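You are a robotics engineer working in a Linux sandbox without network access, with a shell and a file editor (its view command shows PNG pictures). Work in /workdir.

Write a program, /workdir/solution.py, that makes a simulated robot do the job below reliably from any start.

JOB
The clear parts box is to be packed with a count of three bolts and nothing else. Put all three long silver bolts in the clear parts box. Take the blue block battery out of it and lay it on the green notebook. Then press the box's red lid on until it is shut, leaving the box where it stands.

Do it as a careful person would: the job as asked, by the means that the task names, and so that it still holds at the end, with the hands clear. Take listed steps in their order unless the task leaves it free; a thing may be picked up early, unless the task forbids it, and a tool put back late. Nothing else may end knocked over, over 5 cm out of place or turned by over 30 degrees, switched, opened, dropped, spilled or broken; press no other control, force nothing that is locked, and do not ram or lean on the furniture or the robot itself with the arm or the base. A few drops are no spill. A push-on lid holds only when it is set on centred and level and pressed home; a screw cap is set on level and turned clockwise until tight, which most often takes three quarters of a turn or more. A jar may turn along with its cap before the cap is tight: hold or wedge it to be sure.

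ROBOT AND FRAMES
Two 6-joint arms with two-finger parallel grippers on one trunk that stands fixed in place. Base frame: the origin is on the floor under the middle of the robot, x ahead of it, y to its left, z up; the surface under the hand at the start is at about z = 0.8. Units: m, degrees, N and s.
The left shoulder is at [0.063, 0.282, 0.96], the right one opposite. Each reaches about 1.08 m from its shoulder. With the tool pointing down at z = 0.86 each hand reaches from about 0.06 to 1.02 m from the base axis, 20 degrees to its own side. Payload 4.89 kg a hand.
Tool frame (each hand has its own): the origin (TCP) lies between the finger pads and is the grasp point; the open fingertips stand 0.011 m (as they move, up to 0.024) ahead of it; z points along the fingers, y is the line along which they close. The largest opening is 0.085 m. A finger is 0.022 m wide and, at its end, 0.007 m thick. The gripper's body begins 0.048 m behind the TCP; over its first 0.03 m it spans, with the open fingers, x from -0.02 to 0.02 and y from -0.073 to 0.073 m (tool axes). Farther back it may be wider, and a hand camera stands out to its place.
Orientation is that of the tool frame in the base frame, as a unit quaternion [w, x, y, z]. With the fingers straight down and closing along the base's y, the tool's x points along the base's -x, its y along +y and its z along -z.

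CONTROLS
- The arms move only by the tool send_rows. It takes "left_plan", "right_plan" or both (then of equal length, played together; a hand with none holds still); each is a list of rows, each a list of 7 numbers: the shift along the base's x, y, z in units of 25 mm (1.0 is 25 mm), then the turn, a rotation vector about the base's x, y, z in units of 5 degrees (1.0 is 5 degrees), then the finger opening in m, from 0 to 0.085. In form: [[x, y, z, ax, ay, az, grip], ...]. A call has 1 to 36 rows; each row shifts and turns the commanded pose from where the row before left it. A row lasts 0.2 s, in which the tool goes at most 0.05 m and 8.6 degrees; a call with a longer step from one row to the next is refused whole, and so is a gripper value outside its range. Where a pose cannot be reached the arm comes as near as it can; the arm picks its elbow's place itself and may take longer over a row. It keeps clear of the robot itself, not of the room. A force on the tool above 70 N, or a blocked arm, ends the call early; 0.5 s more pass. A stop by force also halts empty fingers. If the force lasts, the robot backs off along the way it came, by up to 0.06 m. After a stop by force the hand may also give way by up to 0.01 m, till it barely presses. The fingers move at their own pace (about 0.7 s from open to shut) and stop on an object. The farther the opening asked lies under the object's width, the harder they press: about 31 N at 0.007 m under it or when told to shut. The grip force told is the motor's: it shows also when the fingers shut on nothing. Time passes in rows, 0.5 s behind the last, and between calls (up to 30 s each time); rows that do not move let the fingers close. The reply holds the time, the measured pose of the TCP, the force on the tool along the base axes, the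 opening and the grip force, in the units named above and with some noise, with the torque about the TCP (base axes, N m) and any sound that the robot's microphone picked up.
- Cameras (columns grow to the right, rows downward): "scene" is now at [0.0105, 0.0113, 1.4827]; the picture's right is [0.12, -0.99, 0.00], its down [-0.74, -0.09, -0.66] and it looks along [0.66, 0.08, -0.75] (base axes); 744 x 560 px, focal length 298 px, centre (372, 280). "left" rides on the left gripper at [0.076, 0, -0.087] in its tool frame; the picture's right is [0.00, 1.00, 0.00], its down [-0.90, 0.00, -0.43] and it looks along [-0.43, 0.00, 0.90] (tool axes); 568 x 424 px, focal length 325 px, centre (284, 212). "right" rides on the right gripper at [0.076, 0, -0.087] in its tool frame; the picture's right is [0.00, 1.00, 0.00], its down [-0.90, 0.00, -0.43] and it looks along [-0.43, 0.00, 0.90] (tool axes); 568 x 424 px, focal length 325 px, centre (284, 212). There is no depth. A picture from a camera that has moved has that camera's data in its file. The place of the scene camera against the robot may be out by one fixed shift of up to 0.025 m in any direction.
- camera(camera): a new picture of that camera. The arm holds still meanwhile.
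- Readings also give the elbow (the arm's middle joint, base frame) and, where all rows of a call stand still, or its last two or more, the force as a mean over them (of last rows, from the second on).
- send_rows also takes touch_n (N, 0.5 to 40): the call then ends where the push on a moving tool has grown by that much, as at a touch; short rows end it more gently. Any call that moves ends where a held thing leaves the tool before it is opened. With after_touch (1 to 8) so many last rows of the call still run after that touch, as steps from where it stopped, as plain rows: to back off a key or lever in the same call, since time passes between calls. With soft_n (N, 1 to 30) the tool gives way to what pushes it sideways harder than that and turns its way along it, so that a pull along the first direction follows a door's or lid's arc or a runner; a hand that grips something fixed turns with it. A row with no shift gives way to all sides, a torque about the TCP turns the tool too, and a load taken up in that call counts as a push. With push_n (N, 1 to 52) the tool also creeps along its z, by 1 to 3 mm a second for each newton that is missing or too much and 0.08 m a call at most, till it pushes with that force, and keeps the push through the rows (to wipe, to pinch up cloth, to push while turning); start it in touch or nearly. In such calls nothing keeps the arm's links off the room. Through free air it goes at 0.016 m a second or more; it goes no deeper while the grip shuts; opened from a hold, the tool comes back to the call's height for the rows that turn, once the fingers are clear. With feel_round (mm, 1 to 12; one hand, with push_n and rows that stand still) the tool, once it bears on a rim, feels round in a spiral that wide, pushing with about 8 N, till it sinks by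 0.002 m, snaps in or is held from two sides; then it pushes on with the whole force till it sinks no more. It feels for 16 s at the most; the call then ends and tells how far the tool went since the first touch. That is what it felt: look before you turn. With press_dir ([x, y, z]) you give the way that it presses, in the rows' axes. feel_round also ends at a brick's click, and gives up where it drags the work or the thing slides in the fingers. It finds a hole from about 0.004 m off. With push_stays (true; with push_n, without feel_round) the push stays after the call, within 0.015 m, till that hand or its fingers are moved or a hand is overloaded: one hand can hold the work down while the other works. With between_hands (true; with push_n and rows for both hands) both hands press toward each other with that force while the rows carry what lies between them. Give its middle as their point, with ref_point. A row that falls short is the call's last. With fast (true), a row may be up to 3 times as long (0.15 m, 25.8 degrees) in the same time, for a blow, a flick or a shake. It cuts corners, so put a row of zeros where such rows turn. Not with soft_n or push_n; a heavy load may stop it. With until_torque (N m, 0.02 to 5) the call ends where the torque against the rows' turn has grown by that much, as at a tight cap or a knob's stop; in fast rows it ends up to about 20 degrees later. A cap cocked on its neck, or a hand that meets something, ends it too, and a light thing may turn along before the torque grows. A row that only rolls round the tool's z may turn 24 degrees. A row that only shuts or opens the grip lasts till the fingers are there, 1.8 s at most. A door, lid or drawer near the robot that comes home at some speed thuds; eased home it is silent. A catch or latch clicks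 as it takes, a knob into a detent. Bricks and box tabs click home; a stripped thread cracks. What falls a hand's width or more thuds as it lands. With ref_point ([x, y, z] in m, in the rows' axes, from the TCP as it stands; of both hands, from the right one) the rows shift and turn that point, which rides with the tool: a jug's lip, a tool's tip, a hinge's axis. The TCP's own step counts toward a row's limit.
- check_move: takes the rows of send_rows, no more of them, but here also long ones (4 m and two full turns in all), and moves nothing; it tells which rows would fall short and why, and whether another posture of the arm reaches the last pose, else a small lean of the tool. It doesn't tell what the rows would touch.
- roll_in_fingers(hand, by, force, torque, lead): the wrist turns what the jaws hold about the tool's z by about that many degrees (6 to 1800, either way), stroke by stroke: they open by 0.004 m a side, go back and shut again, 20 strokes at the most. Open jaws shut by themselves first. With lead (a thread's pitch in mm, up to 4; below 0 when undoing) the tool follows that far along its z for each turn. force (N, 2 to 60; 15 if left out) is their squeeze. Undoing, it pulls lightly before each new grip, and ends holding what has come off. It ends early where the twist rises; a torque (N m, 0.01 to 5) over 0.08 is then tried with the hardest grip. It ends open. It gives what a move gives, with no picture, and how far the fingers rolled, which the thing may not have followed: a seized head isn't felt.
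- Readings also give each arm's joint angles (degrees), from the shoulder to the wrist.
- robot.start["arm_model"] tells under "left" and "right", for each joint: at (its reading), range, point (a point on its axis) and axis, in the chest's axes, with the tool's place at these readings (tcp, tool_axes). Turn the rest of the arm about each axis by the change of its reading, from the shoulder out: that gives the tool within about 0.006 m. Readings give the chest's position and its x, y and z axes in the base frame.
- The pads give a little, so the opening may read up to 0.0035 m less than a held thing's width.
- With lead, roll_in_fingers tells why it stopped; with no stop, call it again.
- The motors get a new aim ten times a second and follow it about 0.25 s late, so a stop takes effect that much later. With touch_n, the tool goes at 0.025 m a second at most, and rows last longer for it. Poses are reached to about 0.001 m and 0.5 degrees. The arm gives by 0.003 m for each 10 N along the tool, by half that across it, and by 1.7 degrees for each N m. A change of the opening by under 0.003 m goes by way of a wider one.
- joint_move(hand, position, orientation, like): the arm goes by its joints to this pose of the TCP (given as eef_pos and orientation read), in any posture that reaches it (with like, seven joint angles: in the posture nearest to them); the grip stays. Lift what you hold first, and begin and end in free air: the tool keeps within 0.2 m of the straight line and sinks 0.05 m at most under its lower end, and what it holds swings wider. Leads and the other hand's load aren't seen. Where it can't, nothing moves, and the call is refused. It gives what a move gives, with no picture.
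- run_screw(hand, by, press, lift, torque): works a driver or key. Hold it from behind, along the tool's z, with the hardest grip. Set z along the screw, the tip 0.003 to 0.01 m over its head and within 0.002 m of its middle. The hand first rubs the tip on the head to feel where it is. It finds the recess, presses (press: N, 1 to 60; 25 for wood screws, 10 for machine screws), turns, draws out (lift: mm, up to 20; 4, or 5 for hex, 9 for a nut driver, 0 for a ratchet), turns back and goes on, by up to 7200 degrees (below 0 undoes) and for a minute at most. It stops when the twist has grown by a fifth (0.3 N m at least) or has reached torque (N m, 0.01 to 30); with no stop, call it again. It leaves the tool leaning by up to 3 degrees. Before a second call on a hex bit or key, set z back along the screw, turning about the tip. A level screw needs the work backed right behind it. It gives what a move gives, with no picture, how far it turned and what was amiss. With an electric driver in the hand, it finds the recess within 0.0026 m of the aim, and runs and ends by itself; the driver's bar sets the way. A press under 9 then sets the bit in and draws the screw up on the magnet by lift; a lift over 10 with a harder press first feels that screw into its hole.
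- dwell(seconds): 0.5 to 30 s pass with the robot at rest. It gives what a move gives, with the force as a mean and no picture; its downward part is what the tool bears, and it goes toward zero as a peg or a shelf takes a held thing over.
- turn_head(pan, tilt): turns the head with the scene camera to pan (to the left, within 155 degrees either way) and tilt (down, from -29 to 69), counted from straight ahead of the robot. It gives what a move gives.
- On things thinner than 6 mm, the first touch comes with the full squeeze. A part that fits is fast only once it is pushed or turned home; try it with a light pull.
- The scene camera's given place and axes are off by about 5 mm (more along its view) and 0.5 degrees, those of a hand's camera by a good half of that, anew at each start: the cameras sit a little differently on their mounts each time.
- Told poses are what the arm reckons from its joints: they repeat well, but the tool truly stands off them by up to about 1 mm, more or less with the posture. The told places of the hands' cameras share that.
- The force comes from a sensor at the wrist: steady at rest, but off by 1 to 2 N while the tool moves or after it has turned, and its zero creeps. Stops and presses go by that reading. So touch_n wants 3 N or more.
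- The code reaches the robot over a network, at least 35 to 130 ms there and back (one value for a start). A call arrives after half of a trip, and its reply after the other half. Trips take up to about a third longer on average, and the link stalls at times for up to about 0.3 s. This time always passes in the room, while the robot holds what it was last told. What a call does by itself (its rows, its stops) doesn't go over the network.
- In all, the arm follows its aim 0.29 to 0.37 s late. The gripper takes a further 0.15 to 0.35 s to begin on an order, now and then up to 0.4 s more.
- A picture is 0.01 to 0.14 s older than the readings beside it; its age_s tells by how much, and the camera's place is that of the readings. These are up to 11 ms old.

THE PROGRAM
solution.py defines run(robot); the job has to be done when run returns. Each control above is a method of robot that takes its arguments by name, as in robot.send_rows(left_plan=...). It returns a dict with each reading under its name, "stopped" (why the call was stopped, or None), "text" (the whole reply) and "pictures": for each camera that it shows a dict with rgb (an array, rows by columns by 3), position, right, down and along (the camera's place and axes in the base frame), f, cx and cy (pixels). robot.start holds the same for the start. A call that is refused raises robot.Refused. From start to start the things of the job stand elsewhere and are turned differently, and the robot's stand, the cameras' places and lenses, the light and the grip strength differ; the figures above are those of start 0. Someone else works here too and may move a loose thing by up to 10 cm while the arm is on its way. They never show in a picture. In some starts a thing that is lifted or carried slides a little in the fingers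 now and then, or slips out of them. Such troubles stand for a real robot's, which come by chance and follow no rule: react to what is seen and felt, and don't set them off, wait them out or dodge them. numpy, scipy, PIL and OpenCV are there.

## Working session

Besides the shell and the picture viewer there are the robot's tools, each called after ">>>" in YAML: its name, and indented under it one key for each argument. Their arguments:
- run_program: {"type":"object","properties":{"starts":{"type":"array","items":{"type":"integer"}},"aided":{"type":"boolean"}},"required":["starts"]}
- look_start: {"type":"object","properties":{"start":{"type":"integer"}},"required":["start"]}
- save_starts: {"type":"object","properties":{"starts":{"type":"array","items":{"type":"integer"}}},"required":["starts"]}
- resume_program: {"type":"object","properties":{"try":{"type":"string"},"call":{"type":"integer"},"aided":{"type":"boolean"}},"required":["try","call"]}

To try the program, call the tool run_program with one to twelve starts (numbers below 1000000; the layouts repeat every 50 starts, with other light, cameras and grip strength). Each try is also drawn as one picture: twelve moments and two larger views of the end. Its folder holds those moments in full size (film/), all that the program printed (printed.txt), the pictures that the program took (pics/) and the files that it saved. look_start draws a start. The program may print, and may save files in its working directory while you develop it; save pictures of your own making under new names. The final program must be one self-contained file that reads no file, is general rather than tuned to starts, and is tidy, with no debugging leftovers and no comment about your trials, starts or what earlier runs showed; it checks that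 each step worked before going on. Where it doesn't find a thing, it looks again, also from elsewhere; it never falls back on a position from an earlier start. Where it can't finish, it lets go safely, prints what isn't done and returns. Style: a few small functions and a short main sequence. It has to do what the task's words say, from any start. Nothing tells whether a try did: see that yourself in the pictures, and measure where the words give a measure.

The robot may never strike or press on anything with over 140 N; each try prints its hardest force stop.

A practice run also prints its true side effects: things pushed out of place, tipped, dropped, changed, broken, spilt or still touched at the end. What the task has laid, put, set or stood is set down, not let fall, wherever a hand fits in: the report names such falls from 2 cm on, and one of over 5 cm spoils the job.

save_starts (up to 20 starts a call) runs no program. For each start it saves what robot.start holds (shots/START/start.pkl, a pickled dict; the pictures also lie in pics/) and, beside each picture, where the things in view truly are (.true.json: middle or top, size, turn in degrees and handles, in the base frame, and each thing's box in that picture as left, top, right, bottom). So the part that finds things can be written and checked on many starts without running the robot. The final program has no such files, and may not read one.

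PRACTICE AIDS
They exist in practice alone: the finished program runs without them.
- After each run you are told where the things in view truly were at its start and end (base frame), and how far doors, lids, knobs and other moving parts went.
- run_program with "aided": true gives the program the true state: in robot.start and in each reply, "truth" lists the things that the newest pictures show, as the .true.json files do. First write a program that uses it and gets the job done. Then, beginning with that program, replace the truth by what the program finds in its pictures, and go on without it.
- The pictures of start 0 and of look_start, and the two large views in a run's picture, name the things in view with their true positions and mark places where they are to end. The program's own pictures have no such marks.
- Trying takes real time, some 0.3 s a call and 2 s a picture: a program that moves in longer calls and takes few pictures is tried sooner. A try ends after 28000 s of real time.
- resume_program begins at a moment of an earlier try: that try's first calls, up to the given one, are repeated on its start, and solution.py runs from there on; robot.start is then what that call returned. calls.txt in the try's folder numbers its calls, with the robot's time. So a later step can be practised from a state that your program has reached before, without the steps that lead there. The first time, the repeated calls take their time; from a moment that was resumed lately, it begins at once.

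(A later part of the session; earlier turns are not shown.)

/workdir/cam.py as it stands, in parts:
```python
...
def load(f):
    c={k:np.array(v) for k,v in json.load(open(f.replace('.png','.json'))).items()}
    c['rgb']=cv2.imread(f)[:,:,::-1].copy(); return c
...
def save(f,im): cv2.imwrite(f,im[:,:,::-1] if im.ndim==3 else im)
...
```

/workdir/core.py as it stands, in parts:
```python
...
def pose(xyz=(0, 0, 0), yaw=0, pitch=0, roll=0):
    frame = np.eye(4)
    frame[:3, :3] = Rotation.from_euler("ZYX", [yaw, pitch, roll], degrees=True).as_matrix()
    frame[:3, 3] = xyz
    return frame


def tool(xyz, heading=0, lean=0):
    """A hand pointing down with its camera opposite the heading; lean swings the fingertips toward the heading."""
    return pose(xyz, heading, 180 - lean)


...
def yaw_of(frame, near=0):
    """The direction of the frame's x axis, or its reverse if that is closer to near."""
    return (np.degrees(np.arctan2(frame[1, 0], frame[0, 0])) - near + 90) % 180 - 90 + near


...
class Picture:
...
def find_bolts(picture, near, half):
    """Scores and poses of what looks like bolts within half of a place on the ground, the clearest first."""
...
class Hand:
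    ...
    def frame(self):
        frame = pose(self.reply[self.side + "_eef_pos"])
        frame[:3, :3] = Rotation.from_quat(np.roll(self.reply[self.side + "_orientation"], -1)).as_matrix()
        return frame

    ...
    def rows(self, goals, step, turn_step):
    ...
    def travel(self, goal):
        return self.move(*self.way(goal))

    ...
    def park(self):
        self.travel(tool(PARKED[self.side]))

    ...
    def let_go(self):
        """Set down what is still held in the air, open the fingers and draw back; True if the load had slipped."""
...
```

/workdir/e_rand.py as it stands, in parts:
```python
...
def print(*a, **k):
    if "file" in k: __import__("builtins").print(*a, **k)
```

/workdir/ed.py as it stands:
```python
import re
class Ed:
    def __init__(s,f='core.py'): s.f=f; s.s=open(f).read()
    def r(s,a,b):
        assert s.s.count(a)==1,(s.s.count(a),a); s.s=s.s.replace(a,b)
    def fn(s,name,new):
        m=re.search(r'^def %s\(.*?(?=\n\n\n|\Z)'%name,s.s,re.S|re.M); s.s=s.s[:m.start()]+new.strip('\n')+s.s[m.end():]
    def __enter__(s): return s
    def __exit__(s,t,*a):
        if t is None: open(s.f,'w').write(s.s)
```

View /workdir/tmp.png

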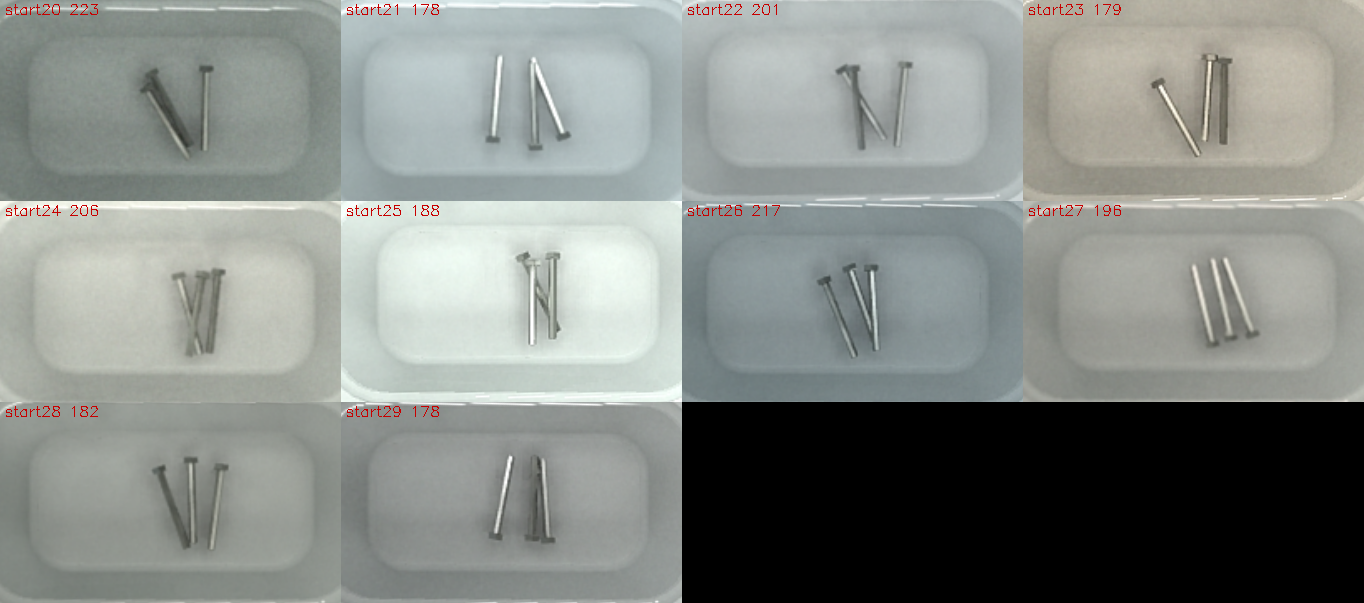

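View /workdir/runs/063_start20/film.png

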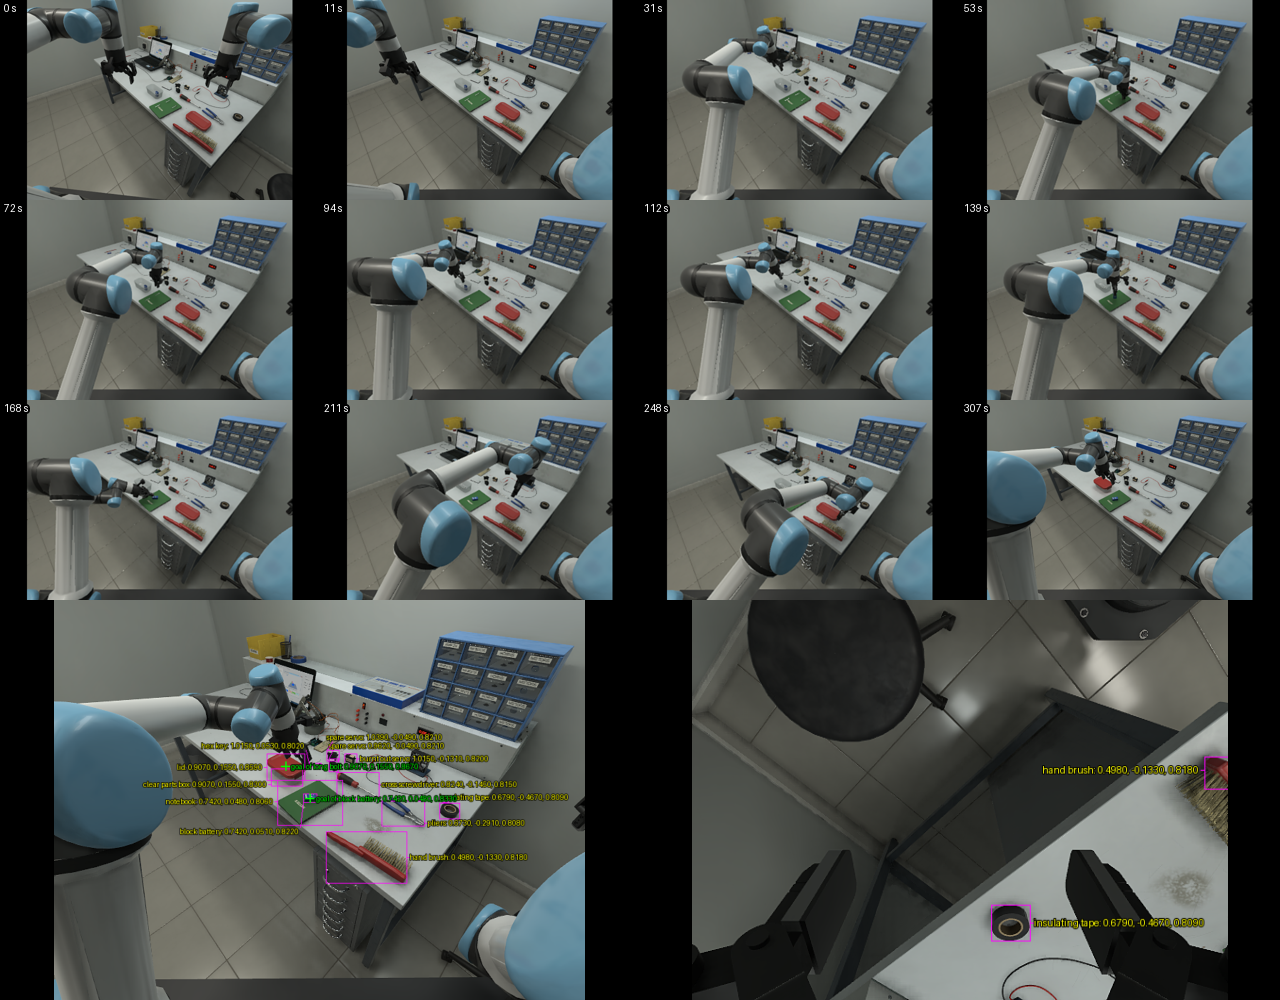

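```bash
cd /workdir && python - <<'E'
from ed import Ed
with Ed() as e:
    e.r('''            break
    hand.let_go()
''','''            break
    hand.let_go()
    hand.park()
''')
    e.r('''    view = np.log((np.nan_to_num(view) + 15) / (white + 15)) @ np.float32([[1 / 3] * 3, [2, -2, 0], [1.2, 1.2, -2.4]]).T
''','''    shade_and_hues = np.float32([[1 / 3] * 3, [2, -2, 0], [1.2, 1.2, -2.4]])
    view = np.log((np.nan_to_num(view) + 15) / (white + 15)) @ shade_and_hues.T
''')
E
awk 'length>120' core.py; cp core.py solution.py; python -c "import solution"; tail -18 solution.py
```

```text
    raise Trouble("the lid did not snap shut")


STEPS = [("finding the things", survey), ("putting the bolts in the box", pack_bolts),
         ("laying the battery on the notebook", move_battery), ("shutting the lid", close_box),
         ("checking the battery", lambda hand, things: move_battery(hand, things, laid=True))]


def run(robot):
    hand, things = Hand(robot, "left", robot.start), {}
    for number, (_, step) in enumerate(STEPS):
        try:
            step(hand, things)
        except (Trouble, robot.Refused) as trouble:
            print(f"Stopped: {trouble}. Not done: " + ", ".join(name for name, _ in STEPS[number:]) + ".")
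            break
    hand.let_go()
    hand.park()
```

>>> run_program:
  starts: [30,31,32,33,34,35,36,37,38,39]

```text
start 30: the program ran to its end; ended at 318 s after 215 calls; force stops 0; side effects: none; picture: runs/064_start30/film.png
truly, at the start (base frame, m): long bolt middle [0.774, 0.018, 0.817], turned -34.0 degrees; clear parts box middle [0.905, 0.156, 0.83], turned -135.0 degrees; long bolt middle [0.692, 0.074, 0.817], turned -34.0 degrees; long bolt middle [0.729, -0.049, 0.817], turned -34.0 degrees; block battery middle [0.88, 0.131, 0.828], turned -135.0 degrees; notebook middle [0.709, 0.013, 0.806], turned 56.0 degrees; hand brush middle [0.498, -0.133, 0.818], turned -132.0 degrees; lid middle [0.619, -0.18, 0.818], turned -135.0 degrees; pliers middle [0.673, -0.291, 0.808], turned -143.0 degrees; cross screwdriver middle [0.824, -0.145, 0.815], turned -131.0 degrees; insulating tape middle [0.679, -0.467, 0.809], turned -135.0 degrees
truly, at the end (base frame, m): clear parts box middle [0.907, 0.159, 0.83], turned -135.0 degrees; block battery middle [0.71, 0.019, 0.822], turned -170.0 degrees; notebook middle [0.709, 0.013, 0.806], turned 56.0 degrees; insulating tape middle [0.679, -0.467, 0.809], turned -135.0 degrees
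truly, parts that move: fan rotor turns from 0 (shut) to 360 (open) degrees: 0 at the start, 0 to 0 on the way, 0 at the end; top tool cabinet drawer slides from 0 (shut) to 315 (open) mm: 0 at the start, 0 to 0 on the way, 0 at the end; upper arm link turns from 15 (shut) to 165 (open) degrees: 42.8 at the start, 42.8 to 42.8 on the way, 42.8 at the end; second tool cabinet drawer slides from 0 (shut) to 315 (open) mm: 0 at the start, 0 to 0 on the way, 0 at the end; board socket slides from 0 (shut) to 0 (open) mm: -0 at the start, -0 to -0 on the way, -0 at the end
The fingers missed the bolt.

start 31: the program ran to its end; ended at 306 s after 204 calls; force stops 0; side effects: none; picture: runs/064_start31/film.png
truly, at the start (base frame, m): long bolt middle [0.803, 0.054, 0.817], turned -45.0 degrees; clear parts box middle [0.905, 0.156, 0.83], turned -135.0 degrees; long bolt middle [0.732, 0.125, 0.817], turned -45.0 degrees; long bolt middle [0.746, -0.002, 0.817], turned -45.0 degrees; block battery middle [0.88, 0.131, 0.828], turned -135.0 degrees; notebook middle [0.738, 0.062, 0.806], turned 45.0 degrees; lid middle [0.619, -0.18, 0.818], turned -135.0 degrees; hand brush middle [0.498, -0.133, 0.818], turned -132.0 degrees; pliers middle [0.673, -0.291, 0.808], turned -143.0 degrees; cross screwdriver middle [0.824, -0.145, 0.815], turned -131.0 degrees; black fan lead middle [0.836, -0.333, 0.802]; insulating tape middle [0.679, -0.467, 0.809], turned -135.0 degrees
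truly, at the end (base frame, m): clear parts box middle [0.907, 0.156, 0.83], turned -135.0 degrees; block battery middle [0.738, 0.067, 0.822], turned 10.0 degrees; notebook middle [0.738, 0.062, 0.806], turned 45.0 degrees; insulating tape middle [0.679, -0.467, 0.809], turned -135.0 degrees
truly, parts that move: fan rotor turns from 0 (shut) to 360 (open) degrees: 0 at the start, 0 to 0 on the way, 0 at the end; top tool cabinet drawer slides from 0 (shut) to 315 (open) mm: 0 at the start, 0 to 0 on the way, 0 at the end; second tool cabinet drawer slides from 0 (shut) to 315 (open) mm: 0 at the start, 0 to 0 on the way, 0 at the end
The fingers missed the bolt.
The battery slipped out of the fingers.

start 32: the program ran to its end; ended at 327 s after 237 calls; force stops 0; side effects: none; picture: runs/064_start32/film.png
truly, at the start (base frame, m): long bolt middle [0.67, 0.013, 0.817], turned 136.0 degrees; clear parts box middle [0.905, 0.156, 0.83], turned -135.0 degrees; long bolt middle [0.742, -0.056, 0.817], turned 136.0 degrees; long bolt middle [0.726, 0.071, 0.817], turned 136.0 degrees; block battery middle [0.88, 0.131, 0.828], turned -135.0 degrees; notebook middle [0.735, 0.006, 0.806], turned -134.0 degrees; hand brush middle [0.498, -0.133, 0.818], turned -132.0 degrees; lid middle [0.619, -0.18, 0.818], turned -135.0 degrees
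truly, at the end (base frame, m): clear parts box middle [0.905, 0.157, 0.83], turned -135.0 degrees; block battery middle [0.733, 0.007, 0.822], turned 10.0 degrees; notebook middle [0.735, 0.006, 0.806], turned -134.0 degrees; insulating tape middle [0.679, -0.467, 0.809], turned -135.0 degrees
truly, parts that move: fan rotor turns from 0 (shut) to 360 (open) degrees: 0 at the start, 0 to 0 on the way, 0 at the end; top tool cabinet drawer slides from 0 (shut) to 315 (open) mm: 0 at the start, 0 to 0 on the way, 0 at the end; second tool cabinet drawer slides from 0 (shut) to 315 (open) mm: 0 at the start, 0 to 0 on the way, 0 at the end; board socket slides from 0 (shut) to 0 (open) mm: -0 at the start, -0 to -0 on the way, -0 at the end
The bolt slipped out of the fingers.
The lid slipped out of the fingers.

start 33: the program ran to its end; ended at 330 s after 229 calls; force stops 0; side effects: none; picture: runs/064_start33/film.png
truly, at the start (base frame, m): clear parts box middle [0.905, 0.085, 0.83], turned -135.0 degrees; long bolt middle [0.74, 0.034, 0.817], turned -57.0 degrees; long bolt middle [0.726, -0.094, 0.817], turned -57.0 degrees; block battery middle [0.88, 0.06, 0.828], turned -135.0 degrees; notebook middle [0.732, -0.029, 0.806], turned 33.0 degrees; lid middle [0.619, -0.251, 0.818], turned -135.0 degrees; hand brush middle [0.498, -0.204, 0.818], turned -132.0 degrees; pliers middle [0.674, -0.362, 0.808], turned -143.0 degrees
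truly, at the end (base frame, m): clear parts box middle [0.904, 0.085, 0.83], turned -135.0 degrees; block battery middle [0.735, -0.029, 0.822], turned -170.0 degrees; notebook middle [0.732, -0.029, 0.806], turned 33.0 degrees; insulating tape middle [0.679, -0.537, 0.809], turned -135.0 degrees
truly, parts that move: fan rotor turns from 0 (shut) to 360 (open) degrees: 0 at the start, 0 to 0 on the way, 0 at the end; top tool cabinet drawer slides from 0 (shut) to 315 (open) mm: 0 at the start, 0 to 0 on the way, 0 at the end; second tool cabinet drawer slides from 0 (shut) to 315 (open) mm: 0 at the start, 0 to 0 on the way, 0 at the end; board socket slides from 0 (shut) to 0 (open) mm: -0 at the start, -0 to -0 on the way, -0 at the end
The fingers missed the bolt.
The battery slipped out of the fingers.

start 34: the program ran to its end; ended at 361 s after 251 calls; force stops 0; side effects: none; picture: runs/064_start34/film.png
truly, at the start (base frame, m): long bolt middle [0.668, 0.023, 0.817], turned 153.0 degrees; clear parts box middle [0.905, 0.156, 0.83], turned -135.0 degrees; long bolt middle [0.757, -0.021, 0.817], turned 153.0 degrees; long bolt middle [0.704, 0.095, 0.817], turned 153.0 degrees; block battery middle [0.88, 0.131, 0.828], turned -135.0 degrees; notebook middle [0.732, 0.036, 0.806], turned -117.0 degrees; lid middle [0.619, -0.18, 0.818], turned -135.0 degrees; hand brush middle [0.498, -0.133, 0.818], turned -132.0 degrees; pliers middle [0.673, -0.291, 0.808], turned -143.0 degrees
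truly, at the end (base frame, m): clear parts box middle [0.906, 0.156, 0.83], turned -135.0 degrees; block battery middle [0.732, 0.035, 0.822], turned 10.0 degrees; notebook middle [0.732, 0.036, 0.806], turned -117.0 degrees; insulating tape middle [0.679, -0.467, 0.809], turned -135.0 degrees
truly, parts that move: fan rotor turns from 0 (shut) to 360 (open) degrees: 0 at the start, 0 to 0 on the way, 0 at the end; top tool cabinet drawer slides from 0 (shut) to 315 (open) mm: 0 at the start, 0 to 0 on the way, 0 at the end; second tool cabinet drawer slides from 0 (shut) to 315 (open) mm: 0 at the start, 0 to 0 on the way, 0 at the end
The battery slipped out of the fingers.
The lid slipped out of the fingers.
The lid slipped out of the fingers.

start 35: the program ran to its end; ended at 588 s after 659 calls; force stops 0; side effects: none; picture: runs/064_start35/film.png
truly, at the start (base frame, m): clear parts box middle [0.976, 0.156, 0.83], turned -135.0 degrees; long bolt middle [0.827, 0.066, 0.817], turned -42.0 degrees; long bolt middle [0.847, -0.06, 0.817], turned -42.0 degrees; block battery middle [0.951, 0.131, 0.828], turned -135.0 degrees; notebook middle [0.836, 0.004, 0.806], turned 48.0 degrees; hand brush middle [0.568, -0.133, 0.818], turned -132.0 degrees; lid middle [0.689, -0.18, 0.818], turned -135.0 degrees; pliers middle [0.744, -0.291, 0.808], turned -143.0 degrees; insulating tape middle [0.75, -0.467, 0.809], turned -135.0 degrees; cross screwdriver middle [0.894, -0.145, 0.815], turned -131.0 degrees
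truly, at the end (base frame, m): clear parts box middle [0.976, 0.155, 0.83], turned -135.0 degrees; block battery middle [0.84, 0.008, 0.826], turned 96.0 degrees; notebook middle [0.837, 0.006, 0.806], turned 48.0 degrees
truly, parts that move: fan rotor turns from 0 (shut) to 360 (open) degrees: 0 at the start, 0 to 0 on the way, 0 at the end; top tool cabinet drawer slides from 0 (shut) to 315 (open) mm: 0 at the start, 0 to 0 on the way, 0 at the end; upper arm link turns from 15 (shut) to 165 (open) degrees: 42.8 at the start, 42.8 to 42.8 on the way, 42.8 at the end; second tool cabinet drawer slides from 0 (shut) to 315 (open) mm: 0 at the start, 0 to 0 on the way, 0 at the end
The fingers missed the bolt.
The fingers missed the bolt.
The fingers missed the bolt.
The fingers missed the bolt.
The fingers missed the bolt.
The bolt slipped out of the fingers.
The bolt slipped out of the fingers.
The fingers missed the bolt.
The bolt slipped out of the fingers.

start 36: the program ran to its end; ended at 173 s after 244 calls; force stops 0; side effects: none; picture: runs/064_start36/film.png
truly, at the start (base frame, m): long bolt middle [0.69, 0.067, 0.817], turned 135.0 degrees; clear parts box middle [0.905, 0.156, 0.83], turned -135.0 degrees; long bolt middle [0.761, -0.004, 0.817], turned 135.0 degrees; long bolt middle [0.746, 0.123, 0.817], turned 135.0 degrees; block battery middle [0.88, 0.131, 0.828], turned -135.0 degrees; notebook middle [0.754, 0.059, 0.806], turned -135.0 degrees; lid middle [0.619, -0.18, 0.818], turned -135.0 degrees; hand brush middle [0.498, -0.133, 0.818], turned -132.0 degrees; pliers middle [0.673, -0.291, 0.808], turned -143.0 degrees
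truly, at the end (base frame, m): clear parts box middle [0.905, 0.156, 0.83], turned -135.0 degrees; block battery middle [0.88, 0.131, 0.828], turned -135.0 degrees; notebook middle [0.754, 0.059, 0.806], turned -135.0 degrees; insulating tape middle [0.679, -0.467, 0.809], turned -135.0 degrees
truly, parts that move: fan rotor turns from 0 (shut) to 360 (open) degrees: 0 at the start, 0 to 0 on the way, 0 at the end; top tool cabinet drawer slides from 0 (shut) to 315 (open) mm: 0 at the start, 0 to 0 on the way, 0 at the end
The bolt slipped out of the fingers.
The bolt slipped out of the fingers.
Stopped: a thing lies out of reach. Not done: putting the bolts in the box, laying the battery on the notebook, shutting the lid, checking the battery.

start 37: the program ran to its end; ended at 321 s after 228 calls; force stops 0; side effects: none; picture: runs/064_start37/film.png
truly, at the start (base frame, m): long bolt middle [0.686, 0.094, 0.817], turned 129.0 degrees; clear parts box middle [0.94, 0.191, 0.83], turned -135.0 degrees; long bolt middle [0.749, 0.016, 0.817], turned 129.0 degrees; long bolt middle [0.748, 0.144, 0.817], turned 129.0 degrees; block battery middle [0.916, 0.166, 0.828], turned -135.0 degrees; notebook middle [0.75, 0.079, 0.806], turned -141.0 degrees; hand brush middle [0.533, -0.098, 0.818], turned -132.0 degrees; lid middle [0.654, -0.145, 0.818], turned -135.0 degrees; pliers middle [0.709, -0.256, 0.808], turned -143.0 degrees; insulating tape middle [0.714, -0.431, 0.809], turned -135.0 degrees
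truly, at the end (base frame, m): clear parts box middle [0.942, 0.192, 0.83], turned -135.0 degrees; block battery middle [0.747, 0.078, 0.822], turned 10.0 degrees; notebook middle [0.749, 0.079, 0.806], turned -141.0 degrees
truly, parts that move: fan rotor turns from 0 (shut) to 360 (open) degrees: 0 at the start, 0 to 0 on the way, 0 at the end; top tool cabinet drawer slides from 0 (shut) to 315 (open) mm: 0 at the start, 0 to 0 on the way, 0 at the end; upper arm link turns from 15 (shut) to 165 (open) degrees: 42.8 at the start, 42.8 to 42.8 on the way, 42.8 at the end; second tool cabinet drawer slides from 0 (shut) to 315 (open) mm: 0 at the start, 0 to 0 on the way, 0 at the end
The bolt slipped out of the fingers.
The lid slipped out of the fingers.

start 38: the program ran to its end; ended at 273 s after 192 calls; force stops 0; side effects: none; picture: runs/064_start38/film.png
truly, at the start (base frame, m): long bolt middle [0.633, 0.093, 0.817], turned 131.0 degrees; clear parts box middle [0.87, 0.191, 0.83], turned -135.0 degrees; long bolt middle [0.698, 0.017, 0.817], turned 131.0 degrees; long bolt middle [0.693, 0.145, 0.817], turned 131.0 degrees; block battery middle [0.845, 0.166, 0.828], turned -135.0 degrees; notebook middle [0.696, 0.08, 0.806], turned -139.0 degrees; lid middle [0.583, -0.145, 0.818], turned -135.0 degrees; hand brush middle [0.462, -0.098, 0.818], turned -132.0 degrees; pliers middle [0.638, -0.256, 0.808], turned -143.0 degrees; cross screwdriver middle [0.788, -0.109, 0.815], turned -131.0 degrees
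truly, at the end (base frame, m): clear parts box middle [0.871, 0.193, 0.83], turned -135.0 degrees; block battery middle [0.694, 0.081, 0.822], turned -170.0 degrees; notebook middle [0.696, 0.08, 0.806], turned -139.0 degrees; insulating tape middle [0.644, -0.431, 0.809], turned -135.0 degrees
truly, parts that move: fan rotor turns from 0 (shut) to 360 (open) degrees: 0 at the start, 0 to 0 on the way, 0 at the end; top tool cabinet drawer slides from 0 (shut) to 315 (open) mm: 0 at the start, 0 to 0 on the way, 0 at the end; second tool cabinet drawer slides from 0 (shut) to 315 (open) mm: 0 at the start, 0 to 0 on the way, 0 at the end; board socket slides from 0 (shut) to 0 (open) mm: -0 at the start, -0 to -0 on the way, -0 at the end

start 39: the program ran to its end; ended at 279 s after 194 calls; force stops 0; side effects: none; picture: runs/064_start39/film.png
truly, at the start (base frame, m): long bolt middle [0.807, 0.062, 0.817], turned -47.0 degrees; clear parts box middle [0.94, 0.191, 0.83], turned -135.0 degrees; long bolt middle [0.74, 0.136, 0.817], turned -47.0 degrees; long bolt middle [0.749, 0.008, 0.817], turned -47.0 degrees; block battery middle [0.916, 0.166, 0.828], turned -135.0 degrees; notebook middle [0.743, 0.073, 0.806], turned 43.0 degrees; hand brush middle [0.533, -0.098, 0.818], turned -132.0 degrees; lid middle [0.654, -0.145, 0.818], turned -135.0 degrees; pliers middle [0.709, -0.256, 0.808], turned -143.0 degrees
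truly, at the end (base frame, m): clear parts box middle [0.941, 0.191, 0.83], turned -135.0 degrees; block battery middle [0.745, 0.077, 0.822], turned 10.0 degrees; notebook middle [0.743, 0.073, 0.806], turned 43.0 degrees
truly, parts that move: fan rotor turns from 0 (shut) to 360 (open) degrees: 0 at the start, 0 to 0 on the way, 0 at the end; top tool cabinet drawer slides from 0 (shut) to 315 (open) mm: 0 at the start, 0 to 0 on the way, 0 at the end; second tool cabinet drawer slides from 0 (shut) to 315 (open) mm: 0 at the start, 0 to 0 on the way, 0 at the end; board socket slides from 0 (shut) to 0 (open) mm: -0 at the start, -0 to -0 on the way, -0 at the end; reset button slides from 0 (shut) to 1 (open) mm: -0 at the start, -0 to -0 on the way, -0 at the end
```

```bash
cd /workdir && cat > mont.py <<'E'
import sys, glob, numpy as np, cv2
from PIL import Image
d=sys.argv[1]; fs=sorted(glob.glob('runs/'+d+'/pics/*_left.png'))
if len(sys.argv)<3: print([f[-12:-9] for f in fs]); sys.exit()
T=[]
for n in sys.argv[2:]:
    t=np.array(Image.open('runs/%s/pics/%03d_left.png'%(d,int(n))).convert('RGB')); cv2.putText(t,n,(4,18),0,0.6,(255,0,0),2); T.append(t)
w=3 if len(T)>4 or len(T)==3 else 2
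while len(T)%w: T.append(T[0]*0)
Image.fromarray(np.vstack([np.hstack(T[i:i+w]) for i in range(0,len(T),w)])).save('tmp.png')
E
python mont.py 064_start36; python mont.py 064_start35; awk '{print $1,$4}' runs/064_start36/calls.txt | uniq -c -f1 | awk '{printf "%s:%s*%s ",$2,substr($3,1,2),$1}'
```

```text
['000', '013', '016', '020', '023', '027', '030', '033', '036', '040', '043', '046', '050', '067', '070', '074', '086', '093', '097', '100', '115', '119', '122', '134', '141', '144', '148', '151', '154', '158', '161', '167', '174']
['000', '013', '020', '023', '027', '030', '033', '036', '040', '043', '087', '090', '094', '138', '141', '144', '157', '164', '168', '171', '211', '214', '217', '253', '257', '260', '296', '299', '302', '337', '340', '343', '380', '383', '386', '427', '433', '436', '440', '478', '481', '484', '524', '527', '530', '568', '572', '575', '614', '620', '624', '627', '630', '645', '648', '651', '655', '660', '663', '671', '674', '676', '687', '694', '699', '702']
1:se*2 3:tu*1 4:ca*1 5:tu*1 6:ca*1 7:tu*1 8:ca*1 9:ch*1 10:se*1 11:ca*1 12:ch*1 13:se*1 14:ca*1 15:ch*1 16:se*1 17:ca*1 18:ch*1 19:se*1 20:ca*1 21:ch*1 22:se*1 23:ca*1 24:ch*1 25:se*1 26:ca*1 27:ch*1 28:se*1 29:ca*1 30:ch*1 31:se*1 32:ca*1 33:ch*1 34:se*1 35:ca*1 36:ch*1 37:se*1 38:ca*1 39:ch*1 40:se*1 41:ca*1 42:ch*1 43:se*1 44:ca*1 45:ch*1 46:se*10 56:ch*1 57:se*1 58:ca*1 59:ch*1 60:se*1 61:ca*1 62:ch*1 63:se*1 64:ca*1 65:ch*1 66:se*8 74:ca*1 75:se*3 78:ch*1 79:se*1 80:ca*1 81:ch*1 82:se*1 83:ca*1 84:ch*1 85:se*1 86:ca*1 87:ch*1 88:se*9 97:ch*1 98:se*1 99:ca*1 100:ch*1 101:se*1 102:ca*1 103:ch*1 104:se*1 105:ca*1 106:ch*1 107:se*8 115:ca*1 116:se*3 119:ch*1 120:se*1 121:ca*1 122:ch*1 123:se*1 124:ca*1 125:ch*1 126:se*1 127:ca*1 128:ch*1 129:se*1 130:ca*1 131:ch*1 132:se*1 133:ca*1 134:ch*1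 135:se*1 136:ca*1 137:ch*1 138:se*1 139:ca*1 140:ch*4 144:se*1 145:ca*1 146:ch*4 150:se*1 151:ca*1 152:ch*90 242:se*3 
```

```bash
cd /workdir && python mont.py 064_start36 43 70 115 144 161 174
```

```text
(no output)
```

View /workdir/tmp.png

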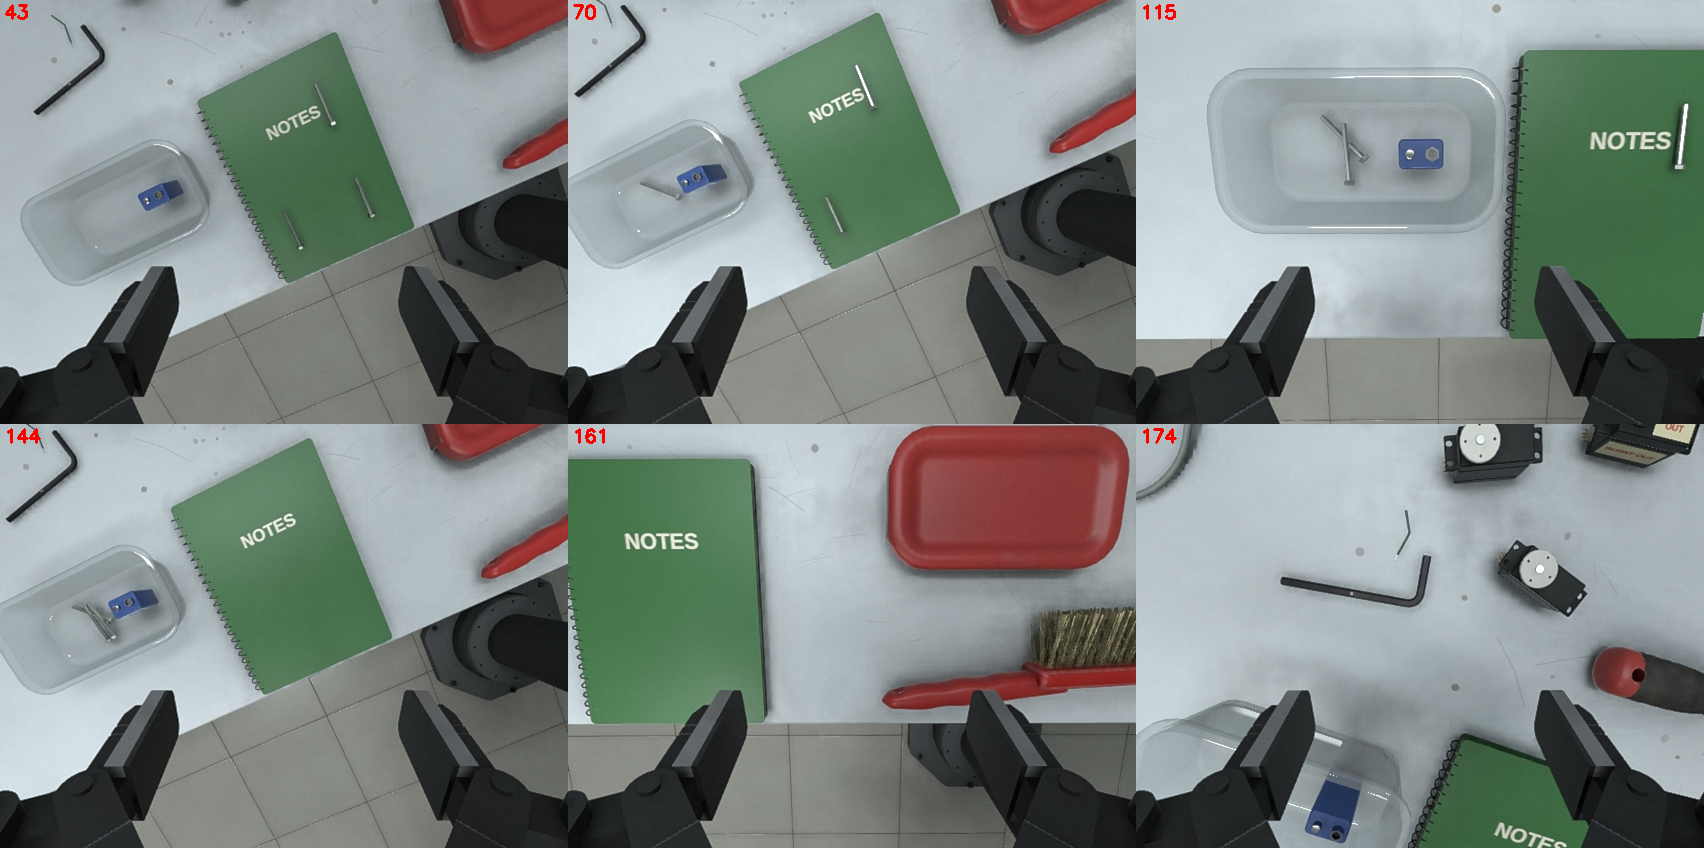

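```bash
cd /workdir && cat > lp.py <<'E'
import json, numpy as np, core as c
from PIL import Image
def pic(d,n):
    f='runs/%s/pics/%03d_left.'%(d,n); s=json.load(open(f+'json')); s['rgb']=np.array(Image.open(f+'png').convert('RGB')); return c.Picture(s)
E
python - <<'E'
from lp import *
for n in (167,174):
    p=pic('064_start36',n); print(n,p.frame[:3,3],p.frame[:3,2],p.white)
    for s,b in c.find_bolts(p,c.pose((0.97,0.03,0.8)),0.16)[:4]: print('  ',round(float(s),2),b[:3,3].round(3),round(c.yaw_of(b)))
E
ls *.py | tr '\n' ' '; python mont.py 064_start35 43 144 171 302 440 630
```

```text
167 [0.9001 0.0358 1.0699] [-0.0071  0.1797 -0.9836] [195. 206. 211.]
   0.66 [0.914 0.172 0.803] -36
   0.61 [0.989 0.016 0.803] -36
   0.49 [0.989 0.151 0.803] -84
   0.43 [0.906 0.169 0.803] -36
174 [0.9925 0.0142 1.0197] [-0.1676  0.0767 -0.9828] [190. 202. 206.]
   0.61 [0.989 0.014 0.803] -40
   0.42 [0.963 0.171 0.803] 64
   0.39 [ 0.869 -0.018  0.803] -28
   0.33 [0.911 0.113 0.803] 44
aided1.py aided2.py bolts.py boxpics.py cam.py core.py core_054.py core_059.py core_v1.py dev.py e.py e155.py e57.py e62.py e_batt.py e_bolts.py e_lid.py e_lid2.py e_rand.py ed.py head.py held.py inbox.py lib0.py lp.py miss.py mont.py motion.py p.py see.py solution.py t.py t1.py t2.py t3.py t4.py t4b.py t5.py t6.py t7.py t8.py tr.py tv.py v1.py 
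```

View /workdir/tmp.png

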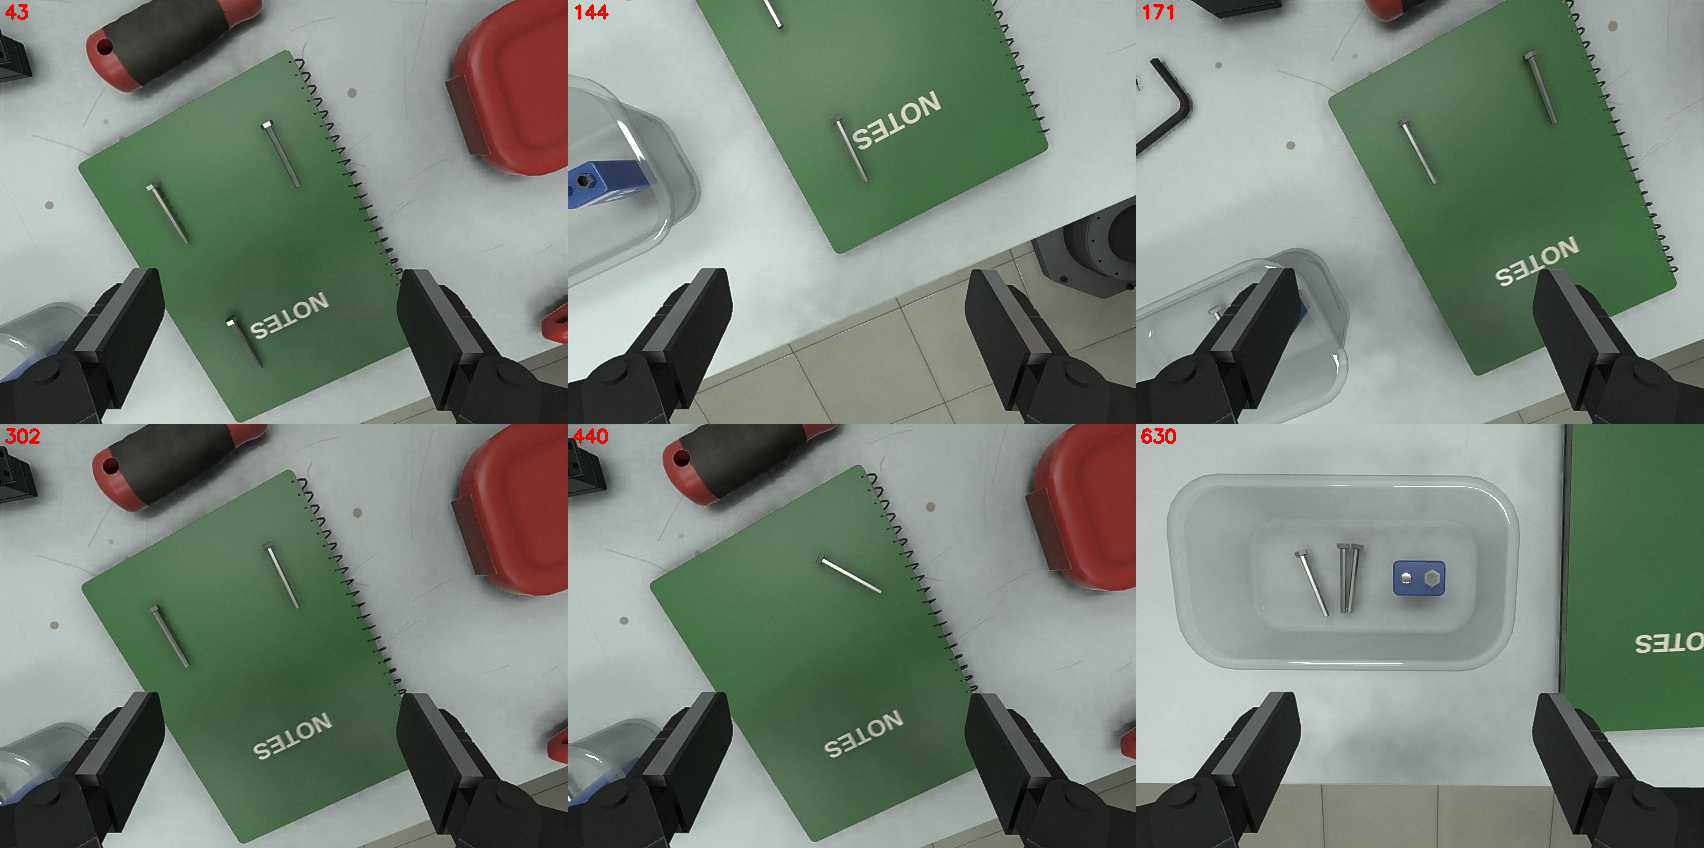

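```bash
cd /workdir && cp core.py core_064.py; awk '{print $1,$4}' runs/064_start35/calls.txt | uniq -c -f1 | awk '$1>1{printf "%s:%s*%s ",$2,substr($3,1,2),$1}'; echo; grep -l find_bolts t*.py; cat core.py dev.py > solution.py
```

```text
1:se*2 12:ch*4 39:ch*31 70:se*7 86:ch*31 117:se*7 134:se*8 143:se*3 155:ch*24 179:se*10 198:ch*24 222:se*7 238:ch*24 262:se*7 278:ch*20 298:se*8 307:se*2 316:ch*20 336:se*10 347:se*2 356:ch*28 384:se*10 395:se*3 407:ch*22 429:se*10 440:se*2 449:ch*26 475:se*8 484:se*2 493:ch*23 516:se*10 527:se*2 536:ch*27 563:se*10 574:se*3 590:se*10 610:se*2 613:ch*3 621:se*6 633:se*6 639:ch*2 643:se*3 646:ch*2 651:se*2 657:se*3 
t.py
t7.py
```

>>> run_program:
  starts: [35]
  aided: true

```text
start 35: the program ran to its end; ended at 506 s after 539 calls; force stops 0; side effects: none; picture: runs/065_start35/film.png
truly, at the start (base frame, m): clear parts box middle [0.976, 0.156, 0.83], turned -135.0 degrees; long bolt middle [0.827, 0.066, 0.817], turned -42.0 degrees; long bolt middle [0.847, -0.06, 0.817], turned -42.0 degrees; block battery middle [0.951, 0.131, 0.828], turned -135.0 degrees; notebook middle [0.836, 0.004, 0.806], turned 48.0 degrees; hand brush middle [0.568, -0.133, 0.818], turned -132.0 degrees; lid middle [0.689, -0.18, 0.818], turned -135.0 degrees; pliers middle [0.744, -0.291, 0.808], turned -143.0 degrees; insulating tape middle [0.75, -0.467, 0.809], turned -135.0 degrees; cross screwdriver middle [0.894, -0.145, 0.815], turned -131.0 degrees
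truly, at the end (base frame, m): clear parts box middle [0.975, 0.156, 0.83], turned -135.0 degrees; block battery middle [0.837, 0.009, 0.822], turned -170.0 degrees; notebook middle [0.836, 0.004, 0.806], turned 48.0 degrees
truly, parts that move: fan rotor turns from 0 (shut) to 360 (open) degrees: 0 at the start, 0 to 0 on the way, 0 at the end; top tool cabinet drawer slides from 0 (shut) to 315 (open) mm: 0 at the start, 0 to 0 on the way, 0 at the end; upper arm link turns from 15 (shut) to 165 (open) degrees: 42.8 at the start, 42.8 to 42.8 on the way, 42.8 at the end; second tool cabinet drawer slides from 0 (shut) to 315 (open) mm: 0 at the start, 0 to 0 on the way, 0 at the end
The fingers missed the bolt.
The fingers missed the bolt.
The fingers missed the bolt.
The bolt slipped out of the fingers.
The fingers missed the bolt.
The fingers missed the bolt.
The lid slipped out of the fingers.
```

```bash
cd /workdir && grep -E "choose_grip|feel|grip 0|pick_bolt|put_bolt|TRUE long|SLIP" runs/065_start35/log.txt | sed -E 's/ +/ /g' | cut -c1-120 | head -60
```

```text
 TRUE long bolt [0.827, 0.066, 0.817] -42.0 0
 TRUE long bolt [0.847, -0.06, 0.817] -42.0 0
 TRUE long bolt [0.901, -0.001, 0.817] -42.0 0
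choose_grip -> [<846.3 -58.2 838.0|136.0 -6.3 -6.5> 0.02]
 t44 feel <846.9 -57.8 845.2|136.1 -6.5 -6.5> err [ 0.6 0.4 -0.8] gap 0.0195 F [ 0. -0. 0.] 
 t46 feel <847.1 -57.9 838.3|136.1 -6.5 -6.5> err [ 0.8 0.3 16.3] gap 0.0195 F [-0. 0. 0.] TOUCH 
 grip 0.0000 -> 0.0 F [ 0. 0. -1.] 
pick_bolt -> False
 grip 0.0080 -> 0.0082 F [ 0. 0. -0.] 
 TRUE long bolt [0.899, -0.002, 0.816] -42.0 30
 TRUE long bolt [0.825, 0.065, 0.816] -42.0 30
 TRUE long bolt [0.792, 0.016, 0.816] -42.0 30
choose_grip -> [<897.6 0.7 838.0|136.0 -6.3 -6.5> 0.02]
 t65 feel <897.2 1.0 846.6|136.2 -6.1 -6.6> err [-0.4 0.3 0.6] gap 0.0195 F [ 0. -1. -0.] 
 t67 feel <897.3 1.1 838.4|136.2 -6.1 -6.6> err [-0.3 0.4 16.4] gap 0.0195 F [-0. 0. 1.] TOUCH 
 grip 0.0000 -> 0.0 F [-1. 0. 6.] 
pick_bolt -> False
 grip 0.0080 -> 0.0082 F [-0. 1. 0.] 
 TRUE long bolt [0.9, -0.002, 0.816] -42.0 30
 TRUE long bolt [0.826, 0.065, 0.816] -42.0 30
 TRUE long bolt [0.792, 0.016, 0.816] -41.0 30
choose_grip -> [<826.9 64.8 836.6|136.0 0.0 0.0> 0.02]
 t86 feel <826.8 65.4 845.3|135.7 -0.3 -0.1> err [-0.1 0.6 0.7] gap 0.0199 F [-1. -0. 0.] 
 t88 feel <826.9 65.6 837.0|135.7 -0.1 -0.1> err [-0. 0.8 16.4] gap 0.0199 F [0. 0. 1.] TOUCH 
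 grip 0.0000 -> 0.0035 F [ 0. -0. -0.] 
pick_bolt -> True
 TRUE long bolt [0.988, 0.17, 0.895] -44.0 33
 look #15 put_bolt<g
 t98 feel <983.1 172.9 836.3|134.7 -13.8 -14.2> err [-0.6 -1.2 -0.3] gap 0.0035 F [ 0. 0. -0.] 
put_bolt -> True
 grip 0.0115 -> 0.0121 F [-0. 0. -0.] 
 TRUE long bolt [0.982, 0.163, 0.807] -44.0 90
choose_grip -> [<793.7 14.5 836.6|136.0 0.0 0.0> 0.02]
 t114 feel <794.1 15.8 844.0|136.0 -0.0 -0.1> err [ 0.4 1.3 -0.6] gap 0.0195 F [ 0. -0. 0.] 
 t116 feel <794.2 16.1 836.7|136.0 -0.0 -0.1> err [ 0.5 1.6 16.1] gap 0.0195 F [-0. -0. 1.] TOUCH 
 grip 0.0000 -> 0.0035 F [-0. -0. 0.] 
pick_bolt -> True
 TRUE long bolt [0.985, 0.168, 0.897] -46.0 27
 look #19 put_bolt<g
 t126 feel <980.8 171.5 836.7|134.6 -13.9 -14.1> err [-0.1 0.1 0.1] gap 0.0035 F [-0. 0. 0.] 
put_bolt -> True
 grip 0.0115 -> 0.0121 F [-0. 0. 0.] 
 TRUE long bolt [0.981, 0.162, 0.807] -44.0 90
 TRUE long bolt [0.988, 0.173, 0.806] -31.0 150
choose_grip -> [<904.7 -5.2 838.0|136.0 -6.3 -6.5> 0.02]
 t142 feel <906.3 -5.6 845.9|136.2 -6.2 -5.9> err [ 1.6 -0.4 -0.1] gap 0.0195 F [-1. -0. 0.] 
 t144 feel <905.5 -6.1 838.0|136.2 -6.3 -6.4> err [ 0.8 -0.9 16. ] gap 0.0195 F [ 0. 0. -0.] TOUCH 
 grip 0.0000 -> 0.0 F [-0. -0. 6.] 
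pick_bolt -> False
 grip 0.0080 -> 0.0082 F [ 0. 0. -0.] 
 TRUE long bolt [0.901, -0.002, 0.816] -41.0 30
choose_grip -> [<898.2 -1.6 837.0|-189.0 -1.4 -8.9> 0.032]
 t171 feel <898.6 -1.3 845.3|-189.1 -1.3 -8.9> err [0.4 0.3 0.3] gap 0.032 F [-0. 0. 0.] 
 t173 feel <898.6 -1.2 837.3|-189.1 -1.3 -8.9> err [ 0.4 0.4 16.3] gap 0.032 F [-0. -1. 1.] TOUCH 
 grip 0.0000 -> 0.0035 F [ 0. -0. 2.] 
 t181 move <898.8 -1.2 842.6|-189.1 -1.4 -9.3> err [ 0.6 0.4 -2.4] gap 0.0 F [-0. -0. -0.] SLIP 
pick_bolt -> False
 grip 0.0080 -> 0.0082 F [ 0. 0. -0.] 
 TRUE long bolt [0.9, -0.001, 0.816] -7.0 30
choose_grip -> [<896.9 -0.3 838.0|-188.0 -1.3 -8.9> 0.02]
```

```bash
cd /workdir && grep -E "choose_grip|grip 0.0000|TRUE long|SLIP" runs/065_start35/log.txt | sed -E 's/ +/ /g' | cut -c1-90 | sed -n 28,44p; cat > e.py <<'E'
def experiment(robot):
    hand = Hand(robot, "left", robot.start)
    Hand(robot, "right", robot.start).park(); hand.park()
    print(robot.start['chest position'], {k: v for k, v in robot.start['arm_model']['left'].items()})
    hand.travel(tool((0.8, 0.05, 0.95), 136))
    for xyz in ((0.847, -0.06, 0.837), (0.847, -0.06, 0.915), (0.9, 0, 0.837), (0.9, 0, 0.915)):
        print(xyz, robot.check_move(left_plan=hand.rows([tool(xyz, 136)], 1, 40))['text'][:300])
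    for lean in (0, 3, 6, 9, 15, 25, 40):
      out = []
      for z in (0.824, 0.837, 0.87, 0.915):
        lo, hi = 0.75, 1.15
        for _ in range(8):
            r = (lo + hi) / 2
            g = tool((0.063 + r * np.cos(-0.3), 0.282 + r * np.sin(-0.3), z), 163, -lean)
            if 'short' in robot.check_move(left_plan=hand.rows([g], 1, 40))['text']: hi = r
            else: lo = r
        out.append(round(lo, 3))
      print(lean, out)
E
cat core.py dev.py e.py > solution.py
```

```text
 t181 move <898.8 -1.2 842.6|-189.1 -1.4 -9.3> err [ 0.6 0.4 -2.4] gap 0.0 F [-0. -0. -0.]
 TRUE long bolt [0.9, -0.001, 0.816] -7.0 30
choose_grip -> [<896.9 -0.3 838.0|-188.0 -1.3 -8.9> 0.02]
 grip 0.0000 -> 0.0 F [-1. 0. 5.] 
 TRUE long bolt [0.9, -0.005, 0.816] -9.0 90
choose_grip -> [<904.4 -4.9 838.0|-192.0 -1.9 -8.8> 0.02]
 grip 0.0000 -> 0.0 F [-1. 0. 6.] 
 TRUE long bolt [0.9, -0.007, 0.816] -10.0 90
choose_grip -> [<898.6 -7.4 838.1|-157.0 9.8 -23.0> 0.032]
 grip 0.0000 -> 0.0035 F [-1. -1. 2.] 
 TRUE long bolt [0.977, 0.168, 0.892] -43.0 116
 TRUE long bolt [0.979, 0.172, 0.809] -35.0 30
 TRUE long bolt [0.981, 0.162, 0.807] -43.0 90
choose_grip -> [<948.4 134.4 857.6|-45.5 -8.6 -8.4> 0.0372]
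 grip 0.0000 -> 0.0265 F [ 0. 0. -0.] 
choose_grip -> [<837.0 14.8 864.4|-80.2 -27.6 -4.8> 0.0372]
 grip 0.0000 -> 0.0265 F [-0. -1. 1.] 
```

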